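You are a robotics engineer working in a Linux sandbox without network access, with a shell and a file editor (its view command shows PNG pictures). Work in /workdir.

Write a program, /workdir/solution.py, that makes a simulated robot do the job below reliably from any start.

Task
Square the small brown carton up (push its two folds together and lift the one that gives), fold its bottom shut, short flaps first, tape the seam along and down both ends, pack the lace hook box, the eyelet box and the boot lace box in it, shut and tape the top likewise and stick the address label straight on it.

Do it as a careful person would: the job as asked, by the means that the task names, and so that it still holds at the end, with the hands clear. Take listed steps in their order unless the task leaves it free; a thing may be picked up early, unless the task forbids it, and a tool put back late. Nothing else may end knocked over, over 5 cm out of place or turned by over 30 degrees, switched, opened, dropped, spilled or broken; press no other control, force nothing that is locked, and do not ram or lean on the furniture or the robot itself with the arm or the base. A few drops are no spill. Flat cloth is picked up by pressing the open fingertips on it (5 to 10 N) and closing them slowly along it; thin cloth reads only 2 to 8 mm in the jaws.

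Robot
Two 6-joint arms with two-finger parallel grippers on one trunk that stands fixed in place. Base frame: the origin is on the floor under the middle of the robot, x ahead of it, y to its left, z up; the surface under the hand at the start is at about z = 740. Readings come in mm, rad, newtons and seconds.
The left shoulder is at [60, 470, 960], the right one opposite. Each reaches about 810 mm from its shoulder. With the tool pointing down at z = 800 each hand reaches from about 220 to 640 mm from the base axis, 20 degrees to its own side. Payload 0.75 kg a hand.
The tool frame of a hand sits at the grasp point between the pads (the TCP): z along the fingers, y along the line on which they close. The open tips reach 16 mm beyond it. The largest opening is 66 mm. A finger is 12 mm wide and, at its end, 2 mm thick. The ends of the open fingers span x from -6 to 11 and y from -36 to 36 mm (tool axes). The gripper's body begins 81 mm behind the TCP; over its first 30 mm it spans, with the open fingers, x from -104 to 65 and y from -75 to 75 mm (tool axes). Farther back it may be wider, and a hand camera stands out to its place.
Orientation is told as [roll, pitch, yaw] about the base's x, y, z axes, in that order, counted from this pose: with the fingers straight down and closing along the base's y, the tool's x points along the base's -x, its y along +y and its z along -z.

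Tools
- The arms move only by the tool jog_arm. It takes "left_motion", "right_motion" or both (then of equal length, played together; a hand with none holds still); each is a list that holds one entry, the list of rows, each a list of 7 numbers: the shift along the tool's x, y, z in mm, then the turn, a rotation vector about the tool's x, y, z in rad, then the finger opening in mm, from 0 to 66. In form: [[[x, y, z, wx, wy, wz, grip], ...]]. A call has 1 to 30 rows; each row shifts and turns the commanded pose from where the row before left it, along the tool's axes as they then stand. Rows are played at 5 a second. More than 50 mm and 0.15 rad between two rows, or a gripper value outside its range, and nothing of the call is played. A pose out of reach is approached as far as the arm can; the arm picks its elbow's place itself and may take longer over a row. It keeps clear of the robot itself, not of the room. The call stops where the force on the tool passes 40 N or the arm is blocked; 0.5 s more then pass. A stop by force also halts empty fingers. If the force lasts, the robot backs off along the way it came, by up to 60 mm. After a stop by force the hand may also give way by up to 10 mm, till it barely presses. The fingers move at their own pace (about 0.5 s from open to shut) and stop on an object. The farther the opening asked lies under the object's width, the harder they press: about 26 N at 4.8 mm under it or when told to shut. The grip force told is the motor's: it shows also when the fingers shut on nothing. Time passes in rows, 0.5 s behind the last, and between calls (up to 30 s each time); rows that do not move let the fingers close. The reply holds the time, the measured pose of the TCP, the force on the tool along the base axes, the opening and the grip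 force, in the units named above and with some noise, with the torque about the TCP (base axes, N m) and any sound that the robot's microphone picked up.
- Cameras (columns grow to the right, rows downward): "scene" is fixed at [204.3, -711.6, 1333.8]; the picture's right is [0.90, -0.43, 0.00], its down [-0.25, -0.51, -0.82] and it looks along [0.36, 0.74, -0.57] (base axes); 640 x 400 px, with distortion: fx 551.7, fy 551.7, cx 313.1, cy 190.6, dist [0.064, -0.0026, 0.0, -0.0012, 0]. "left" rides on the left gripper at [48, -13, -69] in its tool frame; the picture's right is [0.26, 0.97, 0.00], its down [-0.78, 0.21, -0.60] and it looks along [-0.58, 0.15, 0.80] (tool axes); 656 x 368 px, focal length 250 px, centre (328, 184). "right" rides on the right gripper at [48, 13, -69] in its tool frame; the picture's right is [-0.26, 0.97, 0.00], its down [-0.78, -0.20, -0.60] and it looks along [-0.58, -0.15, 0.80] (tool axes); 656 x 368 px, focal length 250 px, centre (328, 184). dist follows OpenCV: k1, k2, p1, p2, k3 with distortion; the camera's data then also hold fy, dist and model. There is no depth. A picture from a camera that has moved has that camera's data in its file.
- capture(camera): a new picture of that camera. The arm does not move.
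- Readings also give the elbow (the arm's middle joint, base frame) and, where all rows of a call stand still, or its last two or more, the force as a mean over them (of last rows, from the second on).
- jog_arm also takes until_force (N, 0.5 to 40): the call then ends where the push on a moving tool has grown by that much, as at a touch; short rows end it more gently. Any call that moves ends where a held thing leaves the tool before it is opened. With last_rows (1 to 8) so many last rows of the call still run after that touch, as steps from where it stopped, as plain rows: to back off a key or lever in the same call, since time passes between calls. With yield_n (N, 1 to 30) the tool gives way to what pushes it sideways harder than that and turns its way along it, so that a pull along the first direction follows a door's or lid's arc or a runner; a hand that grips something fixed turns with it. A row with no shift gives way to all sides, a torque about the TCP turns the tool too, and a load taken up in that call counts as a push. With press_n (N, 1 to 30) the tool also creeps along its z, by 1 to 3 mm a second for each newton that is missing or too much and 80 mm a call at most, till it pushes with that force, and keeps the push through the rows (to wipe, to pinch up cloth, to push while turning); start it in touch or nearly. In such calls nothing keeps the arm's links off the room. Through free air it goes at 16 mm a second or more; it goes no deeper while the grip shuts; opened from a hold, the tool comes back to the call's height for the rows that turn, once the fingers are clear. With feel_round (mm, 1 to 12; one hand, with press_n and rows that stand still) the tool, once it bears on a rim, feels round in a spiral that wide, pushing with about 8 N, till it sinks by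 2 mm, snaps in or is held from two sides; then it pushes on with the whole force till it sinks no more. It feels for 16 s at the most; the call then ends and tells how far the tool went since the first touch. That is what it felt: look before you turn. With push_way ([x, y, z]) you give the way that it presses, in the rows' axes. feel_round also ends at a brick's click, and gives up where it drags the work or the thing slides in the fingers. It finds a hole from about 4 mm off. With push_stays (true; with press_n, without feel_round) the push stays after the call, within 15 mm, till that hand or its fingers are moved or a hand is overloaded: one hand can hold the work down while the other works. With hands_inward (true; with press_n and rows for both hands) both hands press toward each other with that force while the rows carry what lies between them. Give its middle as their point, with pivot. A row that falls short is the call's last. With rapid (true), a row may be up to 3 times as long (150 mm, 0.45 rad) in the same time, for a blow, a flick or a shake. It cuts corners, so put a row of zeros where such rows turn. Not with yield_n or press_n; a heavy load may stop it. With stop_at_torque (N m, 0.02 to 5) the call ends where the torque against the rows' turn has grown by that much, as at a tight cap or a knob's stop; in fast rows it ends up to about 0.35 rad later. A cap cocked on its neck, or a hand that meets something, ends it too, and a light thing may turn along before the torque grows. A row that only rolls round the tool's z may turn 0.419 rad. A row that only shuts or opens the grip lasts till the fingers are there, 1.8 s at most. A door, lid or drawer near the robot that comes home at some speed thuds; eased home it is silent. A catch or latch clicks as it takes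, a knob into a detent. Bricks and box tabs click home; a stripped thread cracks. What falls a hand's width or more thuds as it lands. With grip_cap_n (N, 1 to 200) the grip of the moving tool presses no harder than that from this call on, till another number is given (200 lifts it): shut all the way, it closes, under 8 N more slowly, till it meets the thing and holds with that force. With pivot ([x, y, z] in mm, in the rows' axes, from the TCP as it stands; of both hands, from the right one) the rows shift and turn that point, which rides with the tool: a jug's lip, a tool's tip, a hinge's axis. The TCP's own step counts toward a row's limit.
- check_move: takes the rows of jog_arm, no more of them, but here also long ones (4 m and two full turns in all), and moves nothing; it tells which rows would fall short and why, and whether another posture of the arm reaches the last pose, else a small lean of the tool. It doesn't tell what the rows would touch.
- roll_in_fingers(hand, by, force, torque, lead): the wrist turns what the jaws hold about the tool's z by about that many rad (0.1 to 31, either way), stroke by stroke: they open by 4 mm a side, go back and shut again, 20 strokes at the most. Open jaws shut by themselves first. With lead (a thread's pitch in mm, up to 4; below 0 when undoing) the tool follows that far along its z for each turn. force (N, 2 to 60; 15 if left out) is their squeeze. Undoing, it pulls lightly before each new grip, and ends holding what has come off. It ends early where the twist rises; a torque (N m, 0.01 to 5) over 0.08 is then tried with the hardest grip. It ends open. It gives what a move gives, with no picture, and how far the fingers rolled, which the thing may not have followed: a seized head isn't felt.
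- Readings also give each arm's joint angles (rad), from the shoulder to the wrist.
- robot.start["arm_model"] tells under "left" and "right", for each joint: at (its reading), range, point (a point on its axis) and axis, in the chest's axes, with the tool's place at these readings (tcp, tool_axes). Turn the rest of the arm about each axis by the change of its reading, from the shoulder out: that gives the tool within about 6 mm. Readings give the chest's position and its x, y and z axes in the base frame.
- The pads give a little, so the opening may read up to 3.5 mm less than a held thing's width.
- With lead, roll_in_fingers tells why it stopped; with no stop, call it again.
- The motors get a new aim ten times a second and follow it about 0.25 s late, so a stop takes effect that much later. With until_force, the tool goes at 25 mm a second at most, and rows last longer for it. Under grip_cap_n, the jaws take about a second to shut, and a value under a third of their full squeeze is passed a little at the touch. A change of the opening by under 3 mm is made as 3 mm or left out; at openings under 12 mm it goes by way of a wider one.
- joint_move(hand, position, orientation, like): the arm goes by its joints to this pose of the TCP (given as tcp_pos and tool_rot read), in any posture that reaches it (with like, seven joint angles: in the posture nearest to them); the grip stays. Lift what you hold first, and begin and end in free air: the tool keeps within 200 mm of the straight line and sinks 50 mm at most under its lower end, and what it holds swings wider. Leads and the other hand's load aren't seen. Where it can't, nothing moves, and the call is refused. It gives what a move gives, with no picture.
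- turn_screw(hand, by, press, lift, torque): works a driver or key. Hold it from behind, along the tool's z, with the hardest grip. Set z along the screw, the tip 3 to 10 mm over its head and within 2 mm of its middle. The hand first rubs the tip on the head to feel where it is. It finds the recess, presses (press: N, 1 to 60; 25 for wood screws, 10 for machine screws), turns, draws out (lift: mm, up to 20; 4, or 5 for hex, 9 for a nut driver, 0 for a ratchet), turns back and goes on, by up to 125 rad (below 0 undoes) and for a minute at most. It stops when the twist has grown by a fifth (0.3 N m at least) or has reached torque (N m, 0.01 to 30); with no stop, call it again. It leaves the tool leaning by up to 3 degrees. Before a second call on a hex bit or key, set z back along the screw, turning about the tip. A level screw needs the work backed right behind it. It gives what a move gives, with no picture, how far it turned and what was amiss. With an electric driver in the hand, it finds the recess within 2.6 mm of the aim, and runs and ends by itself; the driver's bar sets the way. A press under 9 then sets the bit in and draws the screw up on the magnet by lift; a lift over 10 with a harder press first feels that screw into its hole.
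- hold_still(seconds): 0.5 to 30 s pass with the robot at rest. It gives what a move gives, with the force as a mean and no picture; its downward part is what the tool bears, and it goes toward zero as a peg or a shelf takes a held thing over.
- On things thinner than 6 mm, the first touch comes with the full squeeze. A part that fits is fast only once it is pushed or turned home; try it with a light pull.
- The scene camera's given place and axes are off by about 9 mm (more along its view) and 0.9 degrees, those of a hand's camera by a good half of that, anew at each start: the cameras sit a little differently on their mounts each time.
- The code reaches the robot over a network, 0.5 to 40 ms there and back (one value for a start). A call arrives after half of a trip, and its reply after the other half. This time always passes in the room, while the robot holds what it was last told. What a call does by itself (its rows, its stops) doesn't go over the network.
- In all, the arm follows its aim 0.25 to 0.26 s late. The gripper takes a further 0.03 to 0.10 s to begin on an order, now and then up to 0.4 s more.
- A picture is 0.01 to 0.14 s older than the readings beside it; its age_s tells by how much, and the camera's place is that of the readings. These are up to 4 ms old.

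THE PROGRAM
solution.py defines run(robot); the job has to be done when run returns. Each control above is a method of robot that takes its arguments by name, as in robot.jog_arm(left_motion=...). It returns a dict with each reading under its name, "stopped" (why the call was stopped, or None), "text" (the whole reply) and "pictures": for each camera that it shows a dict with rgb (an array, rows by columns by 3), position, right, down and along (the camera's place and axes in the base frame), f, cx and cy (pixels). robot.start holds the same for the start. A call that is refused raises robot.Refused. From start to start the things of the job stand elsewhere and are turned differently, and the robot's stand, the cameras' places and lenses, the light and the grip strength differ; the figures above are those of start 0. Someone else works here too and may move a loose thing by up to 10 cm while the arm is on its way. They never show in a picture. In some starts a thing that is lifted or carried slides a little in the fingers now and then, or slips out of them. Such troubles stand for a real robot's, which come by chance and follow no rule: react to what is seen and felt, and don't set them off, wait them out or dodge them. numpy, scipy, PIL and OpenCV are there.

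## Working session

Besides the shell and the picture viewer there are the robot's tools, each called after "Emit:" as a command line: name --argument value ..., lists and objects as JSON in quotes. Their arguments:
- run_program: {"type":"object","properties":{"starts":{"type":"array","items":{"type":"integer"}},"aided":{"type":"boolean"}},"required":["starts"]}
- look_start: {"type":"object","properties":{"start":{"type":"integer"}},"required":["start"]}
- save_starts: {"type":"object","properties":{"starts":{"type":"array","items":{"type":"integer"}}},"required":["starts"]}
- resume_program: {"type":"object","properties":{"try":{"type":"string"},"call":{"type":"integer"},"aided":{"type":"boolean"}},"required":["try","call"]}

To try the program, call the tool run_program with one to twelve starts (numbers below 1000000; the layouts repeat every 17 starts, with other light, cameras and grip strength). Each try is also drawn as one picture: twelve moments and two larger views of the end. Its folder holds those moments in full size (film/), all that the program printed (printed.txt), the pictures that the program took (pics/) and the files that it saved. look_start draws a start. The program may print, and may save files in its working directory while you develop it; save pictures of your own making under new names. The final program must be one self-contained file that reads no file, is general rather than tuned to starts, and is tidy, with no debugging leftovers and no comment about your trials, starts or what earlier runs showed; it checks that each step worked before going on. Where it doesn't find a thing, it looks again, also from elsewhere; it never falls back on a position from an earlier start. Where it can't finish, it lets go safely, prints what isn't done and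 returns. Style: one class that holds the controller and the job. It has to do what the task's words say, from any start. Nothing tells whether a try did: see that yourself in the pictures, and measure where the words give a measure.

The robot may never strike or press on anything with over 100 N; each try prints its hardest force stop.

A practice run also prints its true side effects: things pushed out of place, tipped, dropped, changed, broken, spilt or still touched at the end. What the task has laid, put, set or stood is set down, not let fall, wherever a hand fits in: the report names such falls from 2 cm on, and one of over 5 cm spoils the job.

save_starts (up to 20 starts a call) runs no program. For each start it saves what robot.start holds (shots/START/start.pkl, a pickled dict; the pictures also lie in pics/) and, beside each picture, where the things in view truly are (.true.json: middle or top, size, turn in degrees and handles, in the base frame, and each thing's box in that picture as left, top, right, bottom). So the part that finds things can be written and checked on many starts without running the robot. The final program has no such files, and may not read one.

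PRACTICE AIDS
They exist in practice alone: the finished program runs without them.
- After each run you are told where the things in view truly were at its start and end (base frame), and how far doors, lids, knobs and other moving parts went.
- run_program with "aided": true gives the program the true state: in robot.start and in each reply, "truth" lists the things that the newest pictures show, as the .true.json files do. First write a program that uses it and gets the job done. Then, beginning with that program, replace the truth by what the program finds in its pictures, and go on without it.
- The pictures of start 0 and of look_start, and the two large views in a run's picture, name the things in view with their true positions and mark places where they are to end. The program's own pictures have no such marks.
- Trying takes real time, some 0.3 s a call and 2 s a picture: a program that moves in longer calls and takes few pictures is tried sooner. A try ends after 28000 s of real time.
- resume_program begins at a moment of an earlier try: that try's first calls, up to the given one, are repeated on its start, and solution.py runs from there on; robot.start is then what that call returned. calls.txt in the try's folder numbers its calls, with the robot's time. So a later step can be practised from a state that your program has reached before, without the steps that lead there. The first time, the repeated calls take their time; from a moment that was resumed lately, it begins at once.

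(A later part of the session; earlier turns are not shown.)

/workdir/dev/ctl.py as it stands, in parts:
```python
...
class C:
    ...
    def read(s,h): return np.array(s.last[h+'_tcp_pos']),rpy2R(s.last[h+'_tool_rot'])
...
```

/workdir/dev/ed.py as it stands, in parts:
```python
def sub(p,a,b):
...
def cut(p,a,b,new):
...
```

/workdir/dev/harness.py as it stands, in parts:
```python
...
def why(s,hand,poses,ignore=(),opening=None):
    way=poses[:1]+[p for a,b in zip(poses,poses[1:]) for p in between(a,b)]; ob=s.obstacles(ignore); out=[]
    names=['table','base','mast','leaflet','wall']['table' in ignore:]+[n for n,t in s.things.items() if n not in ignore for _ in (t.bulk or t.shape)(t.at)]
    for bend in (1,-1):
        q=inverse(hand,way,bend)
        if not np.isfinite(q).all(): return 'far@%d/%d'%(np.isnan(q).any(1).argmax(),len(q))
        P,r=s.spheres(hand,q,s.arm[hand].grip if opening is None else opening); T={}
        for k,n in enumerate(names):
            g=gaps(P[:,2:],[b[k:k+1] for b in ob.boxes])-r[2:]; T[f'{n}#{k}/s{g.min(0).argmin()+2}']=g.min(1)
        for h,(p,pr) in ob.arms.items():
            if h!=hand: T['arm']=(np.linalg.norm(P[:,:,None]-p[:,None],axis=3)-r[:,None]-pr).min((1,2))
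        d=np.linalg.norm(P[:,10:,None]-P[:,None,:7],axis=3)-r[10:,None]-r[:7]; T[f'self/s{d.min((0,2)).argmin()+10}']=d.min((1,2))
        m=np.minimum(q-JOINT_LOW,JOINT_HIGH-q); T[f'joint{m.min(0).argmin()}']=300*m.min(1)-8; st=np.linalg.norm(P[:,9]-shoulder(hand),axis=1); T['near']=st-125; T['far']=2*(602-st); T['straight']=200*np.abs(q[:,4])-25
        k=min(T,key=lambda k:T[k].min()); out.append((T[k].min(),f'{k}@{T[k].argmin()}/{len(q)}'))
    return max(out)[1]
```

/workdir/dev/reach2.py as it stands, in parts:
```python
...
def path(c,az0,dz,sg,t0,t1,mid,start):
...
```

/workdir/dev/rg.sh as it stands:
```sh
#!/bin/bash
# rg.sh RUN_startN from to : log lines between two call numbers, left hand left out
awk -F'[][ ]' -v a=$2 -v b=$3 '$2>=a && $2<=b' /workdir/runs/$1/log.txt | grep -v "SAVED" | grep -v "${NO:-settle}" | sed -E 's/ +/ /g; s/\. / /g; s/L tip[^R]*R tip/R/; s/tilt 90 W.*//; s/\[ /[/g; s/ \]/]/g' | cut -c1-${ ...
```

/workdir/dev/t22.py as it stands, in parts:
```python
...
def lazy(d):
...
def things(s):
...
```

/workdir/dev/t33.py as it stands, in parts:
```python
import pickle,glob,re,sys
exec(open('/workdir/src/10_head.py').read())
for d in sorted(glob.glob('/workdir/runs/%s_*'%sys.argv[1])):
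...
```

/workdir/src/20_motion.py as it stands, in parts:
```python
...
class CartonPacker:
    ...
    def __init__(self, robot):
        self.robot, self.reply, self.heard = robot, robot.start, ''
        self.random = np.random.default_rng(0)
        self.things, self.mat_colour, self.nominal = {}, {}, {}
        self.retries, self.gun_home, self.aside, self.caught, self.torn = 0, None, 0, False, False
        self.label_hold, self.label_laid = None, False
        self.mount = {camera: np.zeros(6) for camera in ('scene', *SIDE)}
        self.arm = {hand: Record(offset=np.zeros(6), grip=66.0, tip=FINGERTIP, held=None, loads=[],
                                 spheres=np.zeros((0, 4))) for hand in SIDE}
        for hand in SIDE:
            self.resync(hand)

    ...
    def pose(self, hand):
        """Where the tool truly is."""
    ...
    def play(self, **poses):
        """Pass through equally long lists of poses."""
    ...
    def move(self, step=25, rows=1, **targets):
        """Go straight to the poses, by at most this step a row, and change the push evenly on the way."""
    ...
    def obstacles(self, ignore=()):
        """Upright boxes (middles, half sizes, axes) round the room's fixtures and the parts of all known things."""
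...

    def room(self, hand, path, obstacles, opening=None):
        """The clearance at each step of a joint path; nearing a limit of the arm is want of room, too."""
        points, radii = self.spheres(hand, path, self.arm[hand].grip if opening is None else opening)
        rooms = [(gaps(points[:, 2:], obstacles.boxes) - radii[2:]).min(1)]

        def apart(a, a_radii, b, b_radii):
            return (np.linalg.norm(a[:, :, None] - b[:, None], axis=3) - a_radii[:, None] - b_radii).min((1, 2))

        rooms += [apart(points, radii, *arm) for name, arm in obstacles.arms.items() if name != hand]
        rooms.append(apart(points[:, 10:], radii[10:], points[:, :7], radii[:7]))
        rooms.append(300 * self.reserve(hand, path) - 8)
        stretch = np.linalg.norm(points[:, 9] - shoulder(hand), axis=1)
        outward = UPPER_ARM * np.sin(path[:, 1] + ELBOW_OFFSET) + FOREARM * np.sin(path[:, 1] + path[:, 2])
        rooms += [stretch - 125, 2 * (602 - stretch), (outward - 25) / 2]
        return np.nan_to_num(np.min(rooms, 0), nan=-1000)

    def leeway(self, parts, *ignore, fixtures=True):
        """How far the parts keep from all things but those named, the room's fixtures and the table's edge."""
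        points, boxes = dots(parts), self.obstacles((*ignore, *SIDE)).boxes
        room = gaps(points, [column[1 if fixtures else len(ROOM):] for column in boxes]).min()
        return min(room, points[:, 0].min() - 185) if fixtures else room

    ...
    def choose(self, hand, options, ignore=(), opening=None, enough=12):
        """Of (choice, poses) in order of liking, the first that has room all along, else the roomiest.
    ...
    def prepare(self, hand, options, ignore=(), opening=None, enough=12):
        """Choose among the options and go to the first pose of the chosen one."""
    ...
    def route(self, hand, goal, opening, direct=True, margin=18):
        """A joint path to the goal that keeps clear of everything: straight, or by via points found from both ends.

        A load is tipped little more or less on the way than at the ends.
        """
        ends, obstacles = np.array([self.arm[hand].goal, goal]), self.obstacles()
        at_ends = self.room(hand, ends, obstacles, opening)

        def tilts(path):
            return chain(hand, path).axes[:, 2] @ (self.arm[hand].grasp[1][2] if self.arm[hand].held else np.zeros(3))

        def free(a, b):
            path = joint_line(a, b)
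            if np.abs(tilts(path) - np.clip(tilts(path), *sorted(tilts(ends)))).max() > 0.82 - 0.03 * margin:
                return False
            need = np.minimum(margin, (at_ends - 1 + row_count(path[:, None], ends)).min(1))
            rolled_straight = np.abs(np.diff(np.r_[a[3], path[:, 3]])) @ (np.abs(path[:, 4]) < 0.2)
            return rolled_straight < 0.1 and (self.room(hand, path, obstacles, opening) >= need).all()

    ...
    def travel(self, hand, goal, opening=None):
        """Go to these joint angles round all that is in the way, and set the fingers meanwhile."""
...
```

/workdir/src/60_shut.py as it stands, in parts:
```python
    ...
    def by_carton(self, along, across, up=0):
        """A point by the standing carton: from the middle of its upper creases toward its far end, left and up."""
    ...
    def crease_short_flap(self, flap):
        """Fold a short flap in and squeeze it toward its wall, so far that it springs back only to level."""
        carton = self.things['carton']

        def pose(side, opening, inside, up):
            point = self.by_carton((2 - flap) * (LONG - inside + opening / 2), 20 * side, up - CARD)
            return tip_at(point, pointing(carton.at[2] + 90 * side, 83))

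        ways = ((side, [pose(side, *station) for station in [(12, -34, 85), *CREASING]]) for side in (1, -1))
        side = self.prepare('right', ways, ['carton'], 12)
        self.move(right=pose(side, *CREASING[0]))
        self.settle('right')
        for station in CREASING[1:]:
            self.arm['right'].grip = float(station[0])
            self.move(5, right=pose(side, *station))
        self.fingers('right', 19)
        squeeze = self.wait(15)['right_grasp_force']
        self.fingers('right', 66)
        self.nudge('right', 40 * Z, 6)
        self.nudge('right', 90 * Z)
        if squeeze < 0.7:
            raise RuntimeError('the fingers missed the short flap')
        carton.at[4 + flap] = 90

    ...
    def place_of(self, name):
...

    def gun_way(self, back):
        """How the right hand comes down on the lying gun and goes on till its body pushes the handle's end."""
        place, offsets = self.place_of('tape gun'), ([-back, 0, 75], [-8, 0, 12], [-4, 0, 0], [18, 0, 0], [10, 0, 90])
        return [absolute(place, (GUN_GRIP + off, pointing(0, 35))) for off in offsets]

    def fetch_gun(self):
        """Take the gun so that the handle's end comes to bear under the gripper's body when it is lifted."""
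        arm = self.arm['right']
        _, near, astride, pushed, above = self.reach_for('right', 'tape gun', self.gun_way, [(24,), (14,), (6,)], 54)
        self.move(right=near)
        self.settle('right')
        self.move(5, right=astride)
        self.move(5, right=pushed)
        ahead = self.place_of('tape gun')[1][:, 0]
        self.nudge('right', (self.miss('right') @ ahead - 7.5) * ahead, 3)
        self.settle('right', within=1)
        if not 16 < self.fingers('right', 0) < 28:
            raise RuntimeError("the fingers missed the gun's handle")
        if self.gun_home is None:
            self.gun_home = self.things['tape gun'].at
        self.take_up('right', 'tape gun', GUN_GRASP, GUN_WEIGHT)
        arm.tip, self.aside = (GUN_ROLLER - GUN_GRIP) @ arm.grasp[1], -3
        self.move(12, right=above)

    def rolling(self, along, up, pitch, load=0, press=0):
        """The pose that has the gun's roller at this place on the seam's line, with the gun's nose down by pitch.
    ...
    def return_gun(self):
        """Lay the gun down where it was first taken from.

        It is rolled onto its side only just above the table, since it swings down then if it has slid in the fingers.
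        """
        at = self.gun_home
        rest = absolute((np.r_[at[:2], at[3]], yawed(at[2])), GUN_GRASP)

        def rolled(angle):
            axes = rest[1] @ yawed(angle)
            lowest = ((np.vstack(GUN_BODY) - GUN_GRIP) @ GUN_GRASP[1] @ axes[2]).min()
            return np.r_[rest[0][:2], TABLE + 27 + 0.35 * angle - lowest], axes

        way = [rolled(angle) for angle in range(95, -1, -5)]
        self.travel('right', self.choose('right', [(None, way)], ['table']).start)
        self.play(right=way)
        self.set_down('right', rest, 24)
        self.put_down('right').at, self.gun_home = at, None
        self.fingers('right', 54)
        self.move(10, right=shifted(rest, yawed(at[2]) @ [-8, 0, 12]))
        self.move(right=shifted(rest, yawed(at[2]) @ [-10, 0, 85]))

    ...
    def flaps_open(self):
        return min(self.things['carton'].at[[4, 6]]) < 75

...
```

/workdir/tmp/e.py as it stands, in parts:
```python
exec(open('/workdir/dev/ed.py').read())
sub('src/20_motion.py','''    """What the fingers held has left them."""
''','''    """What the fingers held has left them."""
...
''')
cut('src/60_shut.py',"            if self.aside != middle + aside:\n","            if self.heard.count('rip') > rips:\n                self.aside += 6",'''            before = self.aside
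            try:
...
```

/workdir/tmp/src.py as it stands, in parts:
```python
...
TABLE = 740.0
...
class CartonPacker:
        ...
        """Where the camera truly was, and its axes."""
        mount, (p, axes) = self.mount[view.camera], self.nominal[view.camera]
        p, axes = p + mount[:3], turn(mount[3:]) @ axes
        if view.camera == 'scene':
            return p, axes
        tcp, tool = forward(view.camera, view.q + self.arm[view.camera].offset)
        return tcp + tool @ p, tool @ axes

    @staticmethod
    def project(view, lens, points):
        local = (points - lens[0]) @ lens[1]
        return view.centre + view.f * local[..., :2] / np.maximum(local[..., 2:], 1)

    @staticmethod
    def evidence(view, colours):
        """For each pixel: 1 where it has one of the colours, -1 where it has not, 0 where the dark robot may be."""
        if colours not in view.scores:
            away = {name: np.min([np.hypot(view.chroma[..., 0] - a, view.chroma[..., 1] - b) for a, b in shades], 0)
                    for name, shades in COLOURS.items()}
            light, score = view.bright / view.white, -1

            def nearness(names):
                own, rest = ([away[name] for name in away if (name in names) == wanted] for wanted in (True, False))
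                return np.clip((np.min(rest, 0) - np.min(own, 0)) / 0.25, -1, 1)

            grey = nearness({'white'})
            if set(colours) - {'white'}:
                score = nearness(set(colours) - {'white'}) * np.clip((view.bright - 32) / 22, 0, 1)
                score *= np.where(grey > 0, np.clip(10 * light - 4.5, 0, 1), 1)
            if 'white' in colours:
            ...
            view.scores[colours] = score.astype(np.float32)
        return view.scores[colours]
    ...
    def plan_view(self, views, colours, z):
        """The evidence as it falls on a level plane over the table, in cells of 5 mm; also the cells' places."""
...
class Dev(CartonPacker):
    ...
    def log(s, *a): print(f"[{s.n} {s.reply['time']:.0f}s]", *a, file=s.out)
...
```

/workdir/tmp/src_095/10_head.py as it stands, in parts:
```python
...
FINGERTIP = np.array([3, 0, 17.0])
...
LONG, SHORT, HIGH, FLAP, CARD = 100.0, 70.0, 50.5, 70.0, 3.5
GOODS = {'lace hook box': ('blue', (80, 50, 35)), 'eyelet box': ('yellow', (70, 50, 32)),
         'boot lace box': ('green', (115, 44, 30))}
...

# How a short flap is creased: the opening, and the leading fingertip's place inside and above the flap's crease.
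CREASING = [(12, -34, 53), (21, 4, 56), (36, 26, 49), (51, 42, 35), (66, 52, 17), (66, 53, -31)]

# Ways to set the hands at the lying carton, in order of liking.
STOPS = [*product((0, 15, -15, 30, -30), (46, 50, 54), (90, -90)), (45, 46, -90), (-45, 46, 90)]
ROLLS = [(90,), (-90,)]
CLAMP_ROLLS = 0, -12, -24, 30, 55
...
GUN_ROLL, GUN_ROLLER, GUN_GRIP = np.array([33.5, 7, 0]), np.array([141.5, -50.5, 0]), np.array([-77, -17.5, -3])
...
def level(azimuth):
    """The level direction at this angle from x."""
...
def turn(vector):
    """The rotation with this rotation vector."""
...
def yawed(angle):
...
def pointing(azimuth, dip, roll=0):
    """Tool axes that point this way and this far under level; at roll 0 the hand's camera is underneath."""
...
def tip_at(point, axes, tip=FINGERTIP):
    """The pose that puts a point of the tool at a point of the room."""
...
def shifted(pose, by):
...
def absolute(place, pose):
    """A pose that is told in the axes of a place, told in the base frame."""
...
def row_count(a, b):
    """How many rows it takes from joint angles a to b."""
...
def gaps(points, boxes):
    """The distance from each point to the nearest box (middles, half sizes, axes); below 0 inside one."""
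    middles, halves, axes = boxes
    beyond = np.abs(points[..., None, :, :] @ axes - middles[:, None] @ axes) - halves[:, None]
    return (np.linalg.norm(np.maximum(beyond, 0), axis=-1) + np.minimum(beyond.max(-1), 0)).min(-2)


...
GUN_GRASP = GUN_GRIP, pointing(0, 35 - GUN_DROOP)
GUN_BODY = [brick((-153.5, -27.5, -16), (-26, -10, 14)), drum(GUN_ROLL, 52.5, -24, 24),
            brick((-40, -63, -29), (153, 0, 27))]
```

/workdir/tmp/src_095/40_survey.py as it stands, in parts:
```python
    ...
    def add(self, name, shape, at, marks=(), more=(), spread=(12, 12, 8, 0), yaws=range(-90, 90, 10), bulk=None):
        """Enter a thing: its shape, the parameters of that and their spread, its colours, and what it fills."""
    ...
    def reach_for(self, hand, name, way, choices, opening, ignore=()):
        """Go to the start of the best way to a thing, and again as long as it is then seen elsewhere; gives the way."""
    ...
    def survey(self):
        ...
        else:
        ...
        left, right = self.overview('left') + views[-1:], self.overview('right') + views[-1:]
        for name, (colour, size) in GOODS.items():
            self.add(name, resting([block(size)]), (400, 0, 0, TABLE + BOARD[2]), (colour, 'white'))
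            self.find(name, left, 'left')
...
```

```bash
cd /workdir; cat > dev/t41.py <<'E'
import sys,re,glob,numpy as np
for d in sorted(sum((glob.glob('/workdir/runs/'+a+'*') for a in sys.argv[1:]),[])):
    L=open(d+'/log.txt').read().split('\n'); st=None; pts=[]; last=None; out=[]
    for l in L:
        m=re.search(r'===== (\w+)',l)
        if m:
            if m[1]=='crease2' and st!='crease2': pts=[last]
            st=m[1]
        m=re.search(r'TRUE \[\s*([-\d.]+)\s+([-\d.]+)\s+(79\d|86\d)\.?\s*\] ([-\d.]+) tilt',l)
        if m and ' W ' in l:
            last=np.array([m[1],m[2],m[4]],float)
        if st=='crease2' and ('.wait' in l or 'crease_short_flap:1376' in l or re.search(r'crease_short_flap:\d+',l)): pts.append(last)
    if pts and pts[0] is not None:
        u=np.array([np.cos(np.radians(pts[0][2])),np.sin(np.radians(pts[0][2]))])
        a=[int((p[:2]-pts[0][:2])@u) for p in pts[1:]]
        print(d[-12:],pts[0],a[:20])
E
python3 dev/t41.py 093 095 091
```

```text
091_start119 [ 375.9 -176.5   54. ] [0, -5, -13, -21, -32, -32, -11, -11, -11, -11, -7, 0, 14, 30, 30, 5, 5, 5]
091_start126 [ 361.4 -178.6   52. ] [0, -9, -19, -29, -39, -39, -17, -17, -17, -17, -14, -4, 5, 13, 13, -4, -5, -5]
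091_start128 [ 368.5 -187.5   52. ] [0, -2, -11, -19, -29, -29, -10, -10, -10, -10, -9, -2, 9, 19, 19, 2, 2, 2]
091_start129 [ 363.  -181.8   53. ] [0, -2, -13, -23, -33, -33, -9, -9, -9, -9, -8, -3, 8, 14, 14, 3, 3, 3]
091_start130 [ 364.1 -183.7   53. ] [0, -4, -14, -22, -35, -35, -10, -10, -10, -10, -5, 2, 15, 27, 27, 4, 4, 4]
093_start137 [ 364.6 -188.4   52. ] [0, -4, -16, -24, -29, -29, -11, -11, -11, -11, -10, -2, 8, 21, 21, 3, 3, 3]
093_start139 [ 363.2 -188.5   53. ] [0, -1, -12, -19, -29, -29, -11, -11, -11, -11, -6, 1, 14, 22, 22, 5, 5, 5]
093_start141 [ 372.  -174.2   53. ] [0, -6, -16, -24, -34, -34, -14, -14, -14, -14, -13, -6, 6, 14, 14, 1, 1, 1]
093_start146 [ 359.1 -182.7   53. ] [0, -7, -17, -26, -37, -37, -16, -16, -16, -16, -14, -5, 6, 15, 15, -2, -2, -2]
093_start147 [ 365.9 -180.9   53. ] [0, -3, -12, -22, -32, -32, -12, -11, -11, -11, -10, -2, 9, 21, 21, 2, 2, 2]
093_start149 [ 360.9 -185.    53. ] [0, 0, -9, -16, -27, -27, -8, -8, -8, -8, -7, 0, 12, 22, 22, 9, 9, 9]
093_start150 [ 357.3 -195.4   53. ] [0, -2, -11, -21, -29, -29, -9, -9, -9, -9, -7, 0, 11, 19, 19, 3, 3, 3]
093_start151 [ 353.5 -191.5   52. ] [0, 0, -8, -19, -29, -29, -8, -8, -8, -8, -6, 2, 14, 24, 24, 5, 5, 5]
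093_start152 [ 389.1 -210.3   45. ] [0, 0, -12, -21, -31, -31, -7, -7, -7, -7, -2, 6, 19, 27, 27, 12, 10, 10]
095_start153 [ 375.  -172.8   53. ] [0, -6, -18, -33, -43, -64, -64, -71, -71, -71, -71, -73, -84, -95, -95, -81, -81, -81, -81, -77]
095_start154 [ 367.1 -180.7   53. ] [0, -2, -14, -22, -31, -31, -13, -13, -13, -13, -13, -5, 5, 17, 17, -1, -1, -1]
095_start155 [ 363.1 -176.1   55. ] [0, -4, -10, -21, -30, -30, -11, -11, -11, -11, -6, 0, 13, 23, 23, 6, 6, 6]
095_start157 [ 359.2 -175.5   53. ] [0, -4, -13, -22, -31, -31, -9, -9, -9, -9, -9, 0, 11, 16, 16, 5, 5, 5]
095_start159 [ 360.5 -180.5   52. ] [0, -5, -12, -23, -34, -34, -11, -11, -11, -11, -11, -3, 10, 18, 18, -2, -2, -2]
095_start161 [ 364.9 -176.5   54. ] [0, -6, -17, -26, -33, -33, -11, -11, -11, -11, -7, -1, 12, 19, 19, 1, 1, 1]
095_start162 [ 366.6 -182.4   53. ] [0, -1, -12, -19, -29, -29, -7, -7, -7, -7, -6, 4, 15, 24, 24, 10, 10, 10]
095_start163 [ 358.4 -183.6   52. ] [0, -6, -16, -24, -34, -34, -12, -12, -12, -12, -9, 0, 9, 18, 18, 3, 3, 3]
095_start164 [ 362.9 -187.6   54. ] [0, -3, -16, -24, -31, -31, -12, -12, -12, -12, -11, -4, 7, 15, 15, 0, 0, 0]
095_start168 [ 358.2 -182.5   53. ] [0, -1, -11, -14, -24, -24, -9, -9, -9, -9, -9, -1, 9, 19, 19, 3, 3, 3]
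```

```bash
cd /workdir; cat dev/t40.py | head -40; ls tmp/ck | grep -c tape1; grep -h "SAVED.*tape1" runs/095*/log.txt | sed 's/.*ck\///'; dev/rg.sh 095_start160 591 595 | cut -c1-250
```

```text
exec(open('/workdir/dev/t32.py').read().split("if __name__")[0])
for i,ck,at in ((0,sys.argv[1],None),(7,sys.argv[2],None)):
    s,b=setup(i,ck,at); a=s.arm['right']; ob=s.obstacles(); E=np.array([a.goal,b.start])
    print(s.things['carton'].at,s.room('right',E,ob),s.room('right',E,s.obstacles(['left'])),s.room('right',E,s.obstacles(['carton'])),s.room('right',E,s.obstacles(['carton','left'])))
    for k in range(3):
        P=s.route('right',b.start,22); print(s.room('right',P,ob).round().astype(int).tolist(), why(s,'right',[forward('right',P[s.room('right',P,ob).argmin()])]))
44
1023.7_3768_-7068_tape1 call 472
928.6_3834_-4735_tape1 call 444
800.4_1765_-4635_tape1 call 349
761.8_3659_-5962_tape1 call 340
812.4_3774_-6999_tape1 call 362
1084.4_3751_-4757_tape1 call 553
729.0_3815_-6970_tape1 call 316
702.7_3769_-4714_tape1 call 326
1043.9_3773_-6948_tape1 call 476
885.2_3752_-7042_tape1 call 377
757.0_3770_-6895_tape1 call 341
777.6_3699_-6925_tape1 call 350
[591 1215s] measure carton [82, 83, 84] from [334.8 -155.4 50.8 87.8 87.9 90 90 84.3] to [335.2 -155.5 50.7 87.9 90 81.2 90 84.9] sup 0.89 sh 0.99 TRUE [330.1 -159.2 861] -130.0 
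[591 1215s] ===== turn
[591 1215s] WHY ['tape gun#12/s30@3/40', 'tape gun#12/s30@3/40', 'joint5@39/40', 'tape gun#12/s30@3/40', 'tape gun#12/s29@3/40']
[591 1215s] choose right -12 room -9 [12 51 71 60 114 36.] 0.1s
[592 1249s] WHY ['base#1/s27@3/20']
[592 1249s] choose left 0 room -12 [86 37 101 61 -54 -37.] 0.0s
[594 1256s] !! jog_arm ["left hand out of reach, approached as far as the arm can: row 2 (row 2: the arm would meet the robot's body; short by 16.0 mm and 0.0 rad)"] [-2.1 10.2 7.6] [-13.6 -3 6.2]
[594 1256s] .turn_over:1689 R[411.3 -218 867.6] m[0 0 0] F[-14 -3 6] 
[594 1256s] TROUBLE turn the move was stopped (out of reach) @turn_over>move
[595 1258s] .fingers:509 R tip[412.1 -217.7 866.9] m[0.8 0.3 -0.7] F[-12 -2 5] 
```

```bash
cd /workdir; cat dev/t32.py | head -30; python3 dev/t18.py 095 | cut -c1-200
```

```text
exec(open('/workdir/dev/mock.py').read())
def setup(i,ck,at=None):
    s=Mock(i); s.load(glob.glob('/workdir/tmp/ck/'+ck+'*')[0]); c=s.things['carton']
    if at is not None: c.at[:3]=at
    s.call('hold_still'); s.shut_long_flaps(); s.fetch_gun()
    ways = ((far, s.far_way(*far) + s.near_way(near)) for far in FAR_STARTS for near in NEAR_PITCHES)
    return s,s.choose('right',ways,['carton','left'],enough=8)
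if __name__=='__main__':
  for i,ck,at in ((11,'628.3_3749',(405.9,-155.5,35.4)),(0,'607.3_3759',(363.8,-113.2,33.9))):
    s,b=setup(i,ck,at); a=s.arm['right']; ob=s.obstacles()
    print(np.degrees(a.goal),np.degrees(b.start),s.room('right',np.array([a.goal,b.start]),ob))
    n=0;t=time.time()
    for k in range(6):
        try: print(len(s.route('right',b.start,22)),end=' ')
        except RuntimeError: print('X',end=' ')
    print(time.time()-t)
    p=joint_line(a.goal,b.start); print(s.room('right',p,ob).round()); print((chain('right',p).axes[:,2]@a.grasp[1][2]).round(1))
153 327 d-0 [-44 d-10] -41/-45 -41/-42 -42/-42 -40/-44 -20/-45 -8/-50 -21/-49 -34/-48 -18/-45 -50/-41 -20/-49 9/-49 -20/-50 -8/-48 -20/-49 -34/-43 !the tape did not stic
153 410 d0 [2 d1] 2/-53 4/-47 r -2/-47 r -6/-17 r rr rr rr r [3 d1] 6/-18 r 5/-19 r 6/-47 S !there is no room for !there is no room for !there is no room for !there is no room for
154 264 d-1 [-5 d-1] -9/-48 -9/-45 -9/-45 -9/-45 -11/-44 -9/-44 -9/-49 6/-49 r 2/-50 r -6/-20 r r r rr r [-11 d-6] -1/-28 -4/-31 r -6/-31 S -14/-56 -11/-56 -12/-57 -9/-73 5/-72 5/-61 7/-73 -19/-76 -25
154 390 d0 [-1 d1] -2/-47 r -3/-45 r -2/-12 r !the left arm cannot r S
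154 746 d1 [4 d2] 8/-45 r 5/-44 r 2/-9 r rr rr rr r [-7 d-0] -10/-16 -11/-18 -9/-16 r -9/-18 r -15/-45 S
155 291 d1 [10 d2] 9/-44 r 8/-40 r 3/-11 r rrr r rr r [5 d1] 6/-20 5/-20 r 7/-20 r 4/-48 S
155 638 d2 [8 d2] r 13/-50 SrSrr 15/-18 r rr r rr rr [6 d2] 11/-30 r 9/-30 rSr 4/-61 S !the tape does not run
155 745 d0 [-2 d0] r -0/-43 r -1/-10 r rrr r rr r [-8 d-0] -8/-19 -12/-21 r -10/-20 r -14/-49 rS
157 280 d-0 [-7 d-0] r -6/-45 r r -10/-12 r rrr r rr r [-4 d-1] -7/-17 -6/-16 -4/-17 r -5/-15 r -11/-48 S
157 592 d1 [30 d7] 27/-49 26/-46 25/-46 25/-46 27/-46 26/-47 28/-52 41/-52 42/-50 42/-55 15/-51 19/-54 18/-59 2/-55 r 5/-56 Sr 10/-26 r rr rr rr r [11 d12] 17/-31 17/-33 18/-31 17/-33 17/-33 18/-33 21
157 786 d-40 [-16 d-49] -18/218 -19/222 -18/214 -19/214 -20/220 -21/219 -18/202 -4/198 -7/214 -5/220 -31/227 -33/218 -31/222 -48/204 -50/220 -48/222 13/220 10/218 12/221 -18/226 -20/222 -17/222 -2/198
159 303 d1 [3 d1] r 3/-48 r -7/-14 r rrr r rr r [6 d-0] 4/-12 6/-11 r 6/-11 r 4/-40 rS
159 636 d1 [2 d1] r 3/-44 rr 3/-12 r rrr r rr r [2 d-0] 0/-18 1/-18 r 0/-18 r -2/-46 S
160 278 d1 [-44 d-12] -47/-42 -50/-40 -48/-41 -48/-40 -48/-41 -46/-43 -36/-67 -12/-52 r -9/-44 1/-32 6/-15 17/-15 20/-23 21/-15 -8/-15 -8/-22 -6/-15 -24/-17 -24/-23 -22/-16 37/-12 38/-23 39/-16 8/-17 
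160 390 d1 [9 d2] r 10/-42 r -9/-10 Sr rrr r rr r [7 d-0] 9/-23 10/-22 r 10/-23 r 8/-53 S !the tape does not run
160 495 d3 [4 d1] r 4/-40 r -4/-8 r rrr r rr r [10 d0] 10/-30 r 9/-28 r 11/-55 S
161 258 d1 [7 d1] r 10/-51 r 1/-18 r rr rr r rr [6 d0] r 8/-30 r 12/-52 S
161 598 d2 [9 d2] r 14/-40 r 12/-8 r rrr rr r r [9 d1] 9/-12 r 9/-15 r 8/-45 S
162 267 d1 [2 d1] 4/-49 r 3/-43 r 2/-15 r rr rr rr r [3 d0] 4/-27 2/-26 r 2/-26 r 1/-56 S
162 613 d-1 [-8 d-1] r -4/-48 r -4/-13 r rr rr r rr [-9 d-2] -9/-27 -13/-27 r -11/-25 -15/-56 -15/-57 -15/-57 -16/-76 0/-76 Sr -4/-58 S
163 318 d-0 [-5 d-1] r -8/-50 r -5/-18 Sr rr rr r rr [-4 d-3] -5/-29 r -3/-31 r -9/-60 S !the tape does not run
163 421 d2 [6 d1] r 7/-51 r -2/-18 r rr rr rr r [11 d-0] 11/-22 r 11/-23 r 9/-52 S
163 781 d-1 [-7 d-1] r -6/-47 r -2/-14 r rr rr r rr [-5 d-2] -7/-25 r -8/-23 r -16/-56 SrS
164 290 d-0 [-8 d-1] -3/-48 -3/-44 -3/-44 -3/-44 -4/-45 r -6/-47 r -6/-20 r rr r rr rr [-3 d-1] -5/-20 -5/-21 r -0/-22 r -4/-52 S !the move was stopped
164 679 d2 [10 d3] r 11/-43 r 12/-8 r rrr r rr r [7 d1] 8/-16 r 6/-15 r 4/-47 S
165 285 d2 [6 d2] r 10/-43 r -0/-15 r rr r rr r [13 d1] r 13/-19 r 12/-47 S thud
168 280 d1 [5 d2] r 7/-52 r 9/-18 r rr r rr rr [14 d2] 20/-34 21/-35 21/-35 23/-32 22/-29 25/-24 27/-44 40/-42 41/-23 37/-44 16/-44 r 13/-24 r r 11/-48 S
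168 684 d3 [16 d4] 16/-36 r 14/-36 17/1 18/4 23/7 17/-2 31/-2 30/4 30/-4 4/-2 r 3/-2 r rr rr r rr r [-4 d2] -2/-30 r -4/-31 rSr -4/-60 S
```

```bash
cd /workdir; cat dev/t37.py; cat dev/mock.py | cut -c1-260; cat dev/mall.sh; cat dev/t6.py | cut -c1-200
```

```text
exec(open('/workdir/dev/t22.py').read().split("if __name__")[0])
ims=[]
for d in sys.argv[1:]:
    s,S,V=lazy('/workdir/runs/'+d)
    idx=[i for i,x in enumerate(S) if x['stage']=='survey'][-6:]
    views=[V(i) for i in idx]
    cells = np.stack(np.meshgrid(np.arange(60, 820, 4.0), np.arange(-900, 700, 4.0), [TABLE], indexing='ij'), 3)[:, :, 0]
    acc=np.zeros(cells.shape); n=np.zeros(cells.shape[:2])
    for v in views:
        px=s.project(v,s.lens(v),cells).T[::-1]
        rgb=np.stack([map_coordinates(v.rgb[...,k].astype(float),px,order=1).T for k in range(3)],2); w=(rgb.max(2)>45)*1.0
        acc+=rgb*w[...,None]; n+=w
    im=(acc/np.maximum(n,1)[...,None]).astype(np.uint8)
    for x in (185,260,): im[int((x-60)/4),::3]=(255,0,0)
    ims.append(im[::-1,::-1].copy())
sheet(ims,3)
# kinematic stand-in for the robot: follows rows exactly, pictures are not real
import pickle,sys,os,numpy as np,glob
os.makedirs('/workdir/tmp/mock',exist_ok=True); os.chdir('/workdir/tmp/mock')
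src=''.join(open(f).read() for f in sorted(glob.glob('/workdir/src/[1-8]*.py'))+['/workdir/dev/harness.py']); open('/workdir/tmp/src.py','w').write(src)
exec(compile(src,'/workdir/tmp/src.py','exec'),globals())
sys.path.insert(0,'/workdir/dev'); from lay import L
GUN={0:(494,-461,18),1:(461,-486,11),2:(503,-582,-22),3:(447,-604,14),4:(402,-541,23),5:(472,-548,-10),6:(474,-525,-26),7:(470,-480,0),8:(476,-513,5),9:(497,-546,-19),10:(513,-496,-18),11:(448,-430,0),12:(498,-529,0),13:(453,-481,3),14:(441,-512,3),15:(470,-54
FEED={5:(486,167,-101),7:(540,200,-90),16:(540,200,-90)}
class Robot:
    class Refused(Exception): pass
    def __init__(r,i): r.start=pickle.load(open(f'/workdir/shots/{i}/start.pkl','rb')); r.t=0
class Mock(Dev):
    def __init__(s,i):
        super().__init__(Robot(i)); T=L[i]; s.out=open(f'log{i}.txt','w',buffering=1); s.nominal['scene']=(s.robot.start['pictures']['scene']['position'],None); s.rooms=[]
        c=T['small brown carton']; s.add('carton',lying_carton,(*c['centre'][:2],c['yaw'],2),('card',))
        for n,(col,size) in GOODS.items(): s.add(n,resting([block(size)]),(*T[n]['centre'][:2],wrap(T[n]['yaw']+90,180),749),(col,))
        b=T['goods board']['centre'][:2] if 'goods board' in T else T['eyelet box']['centre'][:2]
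        s.add('board',resting([block(BOARD)]),(*b,s.things['eyelet box'].at[2],TABLE),('card',))
        f=(*T['label feeder']['centre'][:2],T['label feeder']['yaw']) if 'label feeder' in T else FEED[i]; y=f[2]+90
        s.add('label',resting([block(LABEL)]),(*(np.r_[f[:2],0]-25*level(y))[:2],y,815),('white',),bulk=resting([block(LABEL), block(FEEDER, 25) - Z * FEEDER[2]]))
        s.add('tape gun',resting(GUN_BODY[:2]),(*GUN[i],769),('red',),bulk=resting(GUN_BODY))
        for h in SIDE: s.park(h)
    def call(s,control,**k):
        s.n+=1; r=dict(s.reply); r['time']+=0.5+0.2*max([len(v[0]) for a,v in k.items() if a.endswith('motion')]+[0])+k.get('seconds',0)
        for h,a in s.arm.items():
            p,R=forward(h,a.goal); r[h+'_tcp_pos']=p; r[h+'_tool_rot']=Rotation.from_matrix(R@DOWN).as_euler('xyz'); r[h+'_joint angles']=np.insert(a.goal,2,0); r[h+'_width']=a.grip
        s.heard+='rip'+' snap'*any('tipped' in f.f_locals for f,_ in traceback.walk_stack(sys._getframe())); r['right_grasp_force']=5; s.reply=r; return r
    def snap(s,c): return None
    def measure(s,views,thing,guess): return np.array(guess,float),1
    def align(s,v,c,sh,guess,*a): return np.array(guess,float),1
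    def share(s,*a): return 1
    def taped(s): return True
    def fingers(s,h,o):
        super().fingers(h,o); f=sys._getframe(1)
        return o or {'carry_by_flap':3,'fetch_gun':21,'pick':GOODS.get(f.f_locals.get('name'),(0,(0,0)))[1][1]}.get(f.f_code.co_name,0)
    def prepare(s,hand,options,ignore=(),opening=None,enough=12):
        f=sys._getframe(1); f=f.f_back if f.f_code.co_name=='reach_for' else f
        seen=[]; b=s.choose(hand,((seen.append(o) or o) for o in options),ignore,opening,enough)
        if b.room<6: s.rooms.append(f"{f.f_code.co_name}:{hand[0]}{b.room:.0f}({why(s,hand,next((p for c,p in seen if c is getattr(b,'choice',0)),seen[0][1]),ignore,opening)})")
        if b.room==-np.inf: raise RuntimeError('unreachable '+f.f_code.co_name+hand)
        s.travel(hand,b.start,opening); return b.choice
    def play(s,**poses):
        try: super().play(**poses)
        except RuntimeError:
            for h,w in poses.items():
                P=inverse(h,w,np.sign(s.arm[h].goal[4])); s.log(h,np.degrees(s.arm[h].goal),'\n',np.degrees(P).round()[::max(1,len(P)//6)],np.degrees(P[-1]),w[-1][0],np.linalg.norm(w[-1][0]-200*w[-1][1][:,2]-shoulder(h)))
            raise
#!/bin/bash
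cd /workdir; (python3 dev/t6.py 0 2 4 6 8 10 12 14 16 > tmp/m1.txt &  python3 dev/t6.py 1 3 5 7 9 11 13 15 > tmp/m2.txt; wait); cat tmp/m1.txt tmp/m2.txt | sort -n | cut -c1-${W:-330}
exec(open('/workdir/dev/mock.py').read())
for i in map(int,sys.argv[1:]) if sys.argv[1:] else range(17):
    s=Mock(i); t=time.time(); c=s.things['carton']; a0=c.at.copy()
    try:
        s.push_board(); s.square_up(); s.rooms.append(f'drag{(c.at-a0)[:2].round()}')
        s.stand_up(); s.start_short_flaps(); s.crease_short_flaps(); s.shift_carton(BOTTOM_SPOT); s.rooms.append(f"B{(s.things['carton'].at[:3]-BOTTOM_SPOT).round()}"); s.shut_and_tape(); s.turn_over(
        for n in GOODS: s.pack(n)
        s.shut_and_tape(); s.stick_label(); r='ok'
    except Exception as e:
        r=str(e)+' @'+'>'.join(f.name for f in traceback.extract_tb(e.__traceback__)[1:4]) if isinstance(e,RuntimeError) else traceback.format_exc()[-700:]
    print(i,r,*s.rooms,f"{s.reply['time']:.0f}s cpu{time.time()-t:.0f}",flush=True)
```

```bash
cd /workdir; cat > dev/t42.py <<'E'
exec(open('/workdir/dev/t22.py').read().split("if __name__")[0])
done={}
for d in sorted(glob.glob('/workdir/runs/09[135]_*')):
    n=int(d.split('start')[1])
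    if done.get(n%17,0)>=2: continue
    s,S,V=lazy(d)
    idx=[i for i,x in enumerate(S) if x['stage']=='survey']
    if len(idx)<25: continue
    done[n%17]=done.get(n%17,0)+1
    out=[]
    for ids in (idx[-5:],idx[3:]):
        mat,cells=s.plan_view([V(i) for i in ids],('mat',),TABLE)
        f=(mat[:,40:200]>0.3).mean(1); out+=[cells[np.argmax(f>0.35),0,0],cells[np.argmax(f>0.5*f.max()),0,0],round(f.max(),2)]
    print(n%17,n,*out,flush=True)
E
python3 dev/t42.py | sort -n
```

```text
0 119 230.0 230.0 1.0 225.0 225.0 1.0
0 136 250.0 290.0 0.88 225.0 225.0 1.0
1 137 225.0 225.0 0.89 225.0 225.0 0.96
1 154 225.0 225.0 0.9 225.0 225.0 0.97
2 155 225.0 225.0 1.0 225.0 225.0 1.0
3 139 230.0 230.0 1.0 230.0 230.0 1.0
4 123 230.0 230.0 0.9 190.0 190.0 1.0
4 157 205.0 210.0 0.82 185.0 185.0 1.0
5 124 180.0 180.0 0.85 175.0 175.0 1.0
5 141 205.0 210.0 1.0 175.0 175.0 1.0
6 125 235.0 235.0 0.85 230.0 235.0 0.91
6 142 235.0 235.0 0.84 235.0 235.0 0.91
7 126 235.0 235.0 1.0 235.0 235.0 1.0
7 143 235.0 235.0 1.0 235.0 235.0 1.0
8 127 225.0 225.0 0.93 225.0 225.0 1.0
8 161 230.0 230.0 0.92 230.0 230.0 1.0
9 128 225.0 225.0 0.66 225.0 225.0 0.91
9 162 230.0 230.0 0.91 230.0 230.0 0.91
10 129 405.0 405.0 0.82 185.0 185.0 0.92
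10 146 220.0 220.0 0.83 185.0 185.0 0.92
11 130 230.0 230.0 1.0 225.0 225.0 1.0
11 147 225.0 225.0 1.0 225.0 225.0 1.0
12 131 285.0 285.0 1.0 285.0 285.0 1.0
12 165 285.0 285.0 1.0 285.0 285.0 1.0
13 132 230.0 230.0 1.0 230.0 230.0 1.0
13 149 230.0 230.0 1.0 230.0 230.0 1.0
14 150 230.0 230.0 1.0 230.0 230.0 1.0
15 134 240.0 240.0 1.0 240.0 240.0 1.0
15 151 240.0 240.0 1.0 235.0 240.0 1.0
16 152 245.0 245.0 0.76 235.0 235.0 1.0
```

```bash
cd /workdir; cat > tmp/e1.py <<'E'
exec(open('/workdir/dev/ed.py').read())
# edge
sub('src/10_head.py',"self.things, self.mat_colour, self.nominal = {}, {}, {}","self.things, self.mat_colour, self.nominal, self.edge = {}, {}, {}, 0")
sub('src/20_motion.py',"return min(room, points[:, 0].min() - 185) if fixtures else room","return min(room, points[:, 0].min() - 185, points[:, 0].mean() - self.edge - 45) if fixtures else room")
sub('src/40_survey.py',"""        for name, (colour, size) in GOODS.items():
            self.add(""","""        mat, cells = self.plan_view(views + left + right, ('mat',), TABLE)
        self.edge = cells[np.argmax((mat[:, np.abs(cells[0, :, 1] + 200) < 400] > 0.3).mean(1) > 0.35), 0, 0]
        for name, (colour, size) in GOODS.items():
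            self.add(""")
# clearances
sub('src/10_head.py','''    """The distance from each point to the nearest box (middles, half sizes, axes); below 0 inside one."""''','''    """The distance from each box (middles, half sizes, axes) to each point; below 0 for a point inside it."""''')
sub('src/10_head.py',"return (np.linalg.norm(np.maximum(beyond, 0), axis=-1) + np.minimum(beyond.max(-1), 0)).min(-2)","return np.linalg.norm(np.maximum(beyond, 0), axis=-1) + np.minimum(beyond.max(-1), 0)")
sub('src/20_motion.py','''    def room(self, hand, path, obstacles, opening=None):
        """The clearance at each step of a joint path; nearing a limit of the arm is want of room, too."""''','''    def clearances(self, hand, path, obstacles, opening=None):
        """For each step of a joint path, the clearance from each obstacle and from each limit of the arm."""''')
sub('src/20_motion.py',"rooms = [(gaps(points[:, 2:], obstacles.boxes) - radii[2:]).min(1)]","rooms = [(gaps(points[:, 2:], obstacles.boxes) - radii[2:]).min(2)]")
sub('src/20_motion.py',"""        return np.nan_to_num(np.min(rooms, 0), nan=-1000)
""","""        return np.nan_to_num(np.column_stack(rooms), nan=-1000)

    def room(self, hand, path, obstacles, opening=None):
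        return self.clearances(hand, path, obstacles, opening).min(1)
""")
sub('src/20_motion.py',"at_ends = self.room(hand, ends, obstacles, opening)","at_ends = self.clearances(hand, ends, obstacles, opening)")
sub('src/20_motion.py',"""            if np.abs(tilts(path) - np.clip(tilts(path), *sorted(tilts(ends)))).max() > 0.82 - 0.03 * margin:
                return False
            need = np.minimum(margin, (at_ends - 1 + row_count(path[:, None], ends)).min(1))
""","""            slack = 0.36 - 0.015 * margin
            if tilts(path).min() < 0.75 * tilts(ends).min() - slack or tilts(path).max() > tilts(ends).max() + 3 * slack:
                return False
            need = np.minimum(margin, (at_ends - 1 + row_count(path[:, None], ends)[..., None]).min(1))
""")
sub('src/20_motion.py',"(self.room(hand, path, obstacles, opening) >= need).all()","(self.clearances(hand, path, obstacles, opening) >= need).all()")
sub('dev/harness.py',"g=gaps(P[:,2:],[b[k:k+1] for b in ob.boxes])-r[2:];","g=gaps(P[:,2:],[b[k:k+1] for b in ob.boxes])[:,0]-r[2:];")
# gun lift
cut('src/60_shut.py','    def gun_way(self, back):','    def fetch_gun','''    @staticmethod
    def tipping_gun(at):
        """The poses in which the hand rolls the gun from its side to upright, just above the place where it lies."""
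        point, axes = absolute((np.r_[at[:2], at[3]], yawed(at[2])), GUN_GRASP)
        body, poses = (np.vstack(GUN_BODY) - GUN_GRIP) @ GUN_GRASP[1], []
        for angle in range(0, 91, 5):
            rolled = axes @ yawed(angle)
            poses.append((np.r_[point[:2], TABLE + 27 + 0.35 * angle - (body @ rolled[2]).min()], rolled))
        return poses

    def gun_way(self, back):
        """How the right hand comes down on the lying gun, goes on till its body pushes the handle's end, and lifts it."""
        place, offsets = self.place_of('tape gun'), ([-back, 0, 75], [-8, 0, 12], [-4, 0, 0], [18, 0, 0])
        lifting = [shifted(pose, 10 * place[1][:, 0]) for pose in self.tipping_gun(self.things['tape gun'].at)]
        return [absolute(place, (GUN_GRIP + off, pointing(0, 35))) for off in offsets] + lifting

''')
sub('src/60_shut.py',"_, near, astride, pushed, above = self.reach_for(","_, near, astride, pushed, lifted, *tipping = self.reach_for(")
sub('src/60_shut.py',"        self.move(12, right=above)\n\n    def rolling","        self.move(8, right=lifted)\n        self.play(right=tipping)\n\n    def rolling")
cut('src/60_shut.py','''
        def rolled(angle):''',"        self.travel('right', self.choose('right', [(None, way)]",'''        way = self.tipping_gun(at)[::-1]
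''')
sub('src/60_shut.py',"at[[4, 6]]) < 75","at[[4, 6]]) < 66")
# creasing
cut('src/10_head.py',"# How a short flap is creased","\n\n# Ways to set the hands",'''# How a short flap is creased: the opening, the leading fingertip's place inside and above the flap's crease, and how
# far the hand leans over the flap, which keeps the carton from sliding away.
CREASING = [(12, -42, 50, 30), (12, -2, 50, 30), (21, 22, 48, 30), (36, 38, 42, 22), (51, 48, 31, 10), (66, 52, 15, 0),
            (66, 53, -31, 0)]''')
cut('src/60_shut.py',"        def pose(side, opening, inside, up):","        side = self.prepare('right', ways, ['carton'], 12)",'''        def pose(side, opening, inside, up, lean):
            axes = turn((flap - 2) * lean * level(carton.at[2] + 90)) @ pointing(carton.at[2] + 90 * side, 83)
            leading = FINGERTIP + (flap - 2) * side * opening / 2 * Y
            return tip_at(self.by_carton((2 - flap) * (LONG - inside), 20 * side, up - CARD), axes, leading)

        ways = ((side, [pose(side, *station) for station in [(12, -42, 95, 30), *CREASING]]) for side in (1, -1))
''')
E
python3 tmp/e1.py; sed -n '/def return_gun/,/def taped/p' src/60_shut.py
cat > dev/t43.py <<'E'
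exec(open('/workdir/dev/mock.py').read())
for flap in (1,3):
  for side in (1,-1):
    yaw=0;lean=30
    axes = turn((flap - 2) * lean * level(yaw + 90)) @ pointing(yaw + 90 * side, 83)
    print(flap,side,axes[:,2]*10,axes@((flap - 2) * side *Y)*10)
E
python3 dev/t43.py
```

```text
    def return_gun(self):
        """Lay the gun down where it was first taken from.

        It is rolled onto its side only just above the table, since it swings down then if it has slid in the fingers.
        """
        at = self.gun_home
        rest = absolute((np.r_[at[:2], at[3]], yawed(at[2])), GUN_GRASP)

        def rolled(angle):
            axes = rest[1] @ yawed(angle)
            lowest = ((np.vstack(GUN_BODY) - GUN_GRIP) @ GUN_GRASP[1] @ axes[2]).min()
            return np.r_[rest[0][:2], TABLE + 27 + 0.35 * angle - lowest], axes

        way = [rolled(angle) for angle in range(95, -1, -5)]
        self.travel('right', self.choose('right', [(None, way)], ['table']).start)
        self.play(right=way)
        self.set_down('right', rest, 24)
        self.put_down('right').at, self.gun_home = at, None
        self.fingers('right', 54)
        self.move(10, right=shifted(rest, yawed(at[2]) @ [-8, 0, 12]))
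        self.move(right=shifted(rest, yawed(at[2]) @ [-10, 0, 85]))

    def taped(self):
1 1 [ 5.   1.2 -8.6] [ 8.7 -0.   5. ]
1 -1 [ 5.  -1.2 -8.6] [8.7 0.  5. ]
3 1 [-5.   1.2 -8.6] [-8.7  0.   5. ]
3 -1 [-5.  -1.2 -8.6] [-8.7 -0.   5. ]Traceback (most recent call last):
  File "/workdir/tmp/e1.py", line 3, in <module>
    sub('src/10_head.py',"self.things, self.mat_colour, self.nominal = {}, {}, {}","self.things, self.mat_colour, self.nominal, self.edge = {}, {}, {}, 0")
    ~~~^^^^^^^^^^^^^^^^^^^^^^^^^^^^^^^^^^^^^^^^^^^^^^^^^^^^^^^^^^^^^^^^^^^^^^^^^^^^^^^^^^^^^^^^^^^^^^^^^^^^^^^^^^^^^^^^^^^^^^^^^^^^^^^^^^^^^^^^^^^^^^^^^^^^
  File "<string>", line 2, in sub
AssertionError: ('/workdir/src/10_head.py', 'self.things, self.mat_colour, self.nominal = {}, {}, {}')
```

```bash
cd /workdir; sed -i "s#sub('src/10_head.py',\"self.things, self.mat_colour#sub('src/20_motion.py',\"self.things, self.mat_colour#; s#leading = FINGERTIP + (flap - 2)#leading = FINGERTIP + (2 - flap)#" tmp/e1.py; python3 tmp/e1.py; sed -n '/def return_gun/,/self.play/p' src/60_shut.py; sed -n '/def crease_short_flap(/,/def crease_short_flaps/p' src/60_shut.py
```

```text
    def return_gun(self):
        """Lay the gun down where it was first taken from.

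        It is rolled onto its side only just above the table, since it swings down then if it has slid in the fingers.
        """
        at = self.gun_home
        rest = absolute((np.r_[at[:2], at[3]], yawed(at[2])), GUN_GRASP)
        way = self.tipping_gun(at)[::-1]
        self.travel('right', self.choose('right', [(None, way)], ['table']).start)
        self.play(right=way)
    def crease_short_flap(self, flap):
        """Fold a short flap in and squeeze it toward its wall, so far that it springs back only to level."""
        carton = self.things['carton']

        def pose(side, opening, inside, up, lean):
            axes = turn((flap - 2) * lean * level(carton.at[2] + 90)) @ pointing(carton.at[2] + 90 * side, 83)
            leading = FINGERTIP + (2 - flap) * side * opening / 2 * Y
            return tip_at(self.by_carton((2 - flap) * (LONG - inside), 20 * side, up - CARD), axes, leading)

        ways = ((side, [pose(side, *station) for station in [(12, -42, 95, 30), *CREASING]]) for side in (1, -1))
        side = self.prepare('right', ways, ['carton'], 12)
        self.move(right=pose(side, *CREASING[0]))
        self.settle('right')
        for station in CREASING[1:]:
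            self.arm['right'].grip = float(station[0])
            self.move(5, right=pose(side, *station))
        self.fingers('right', 19)
        squeeze = self.wait(15)['right_grasp_force']
        self.fingers('right', 66)
        self.nudge('right', 40 * Z, 6)
        self.nudge('right', 90 * Z)
        if squeeze < 0.7:
            raise RuntimeError('the fingers missed the short flap')
        carton.at[4 + flap] = 90

    def crease_short_flaps(self):
```

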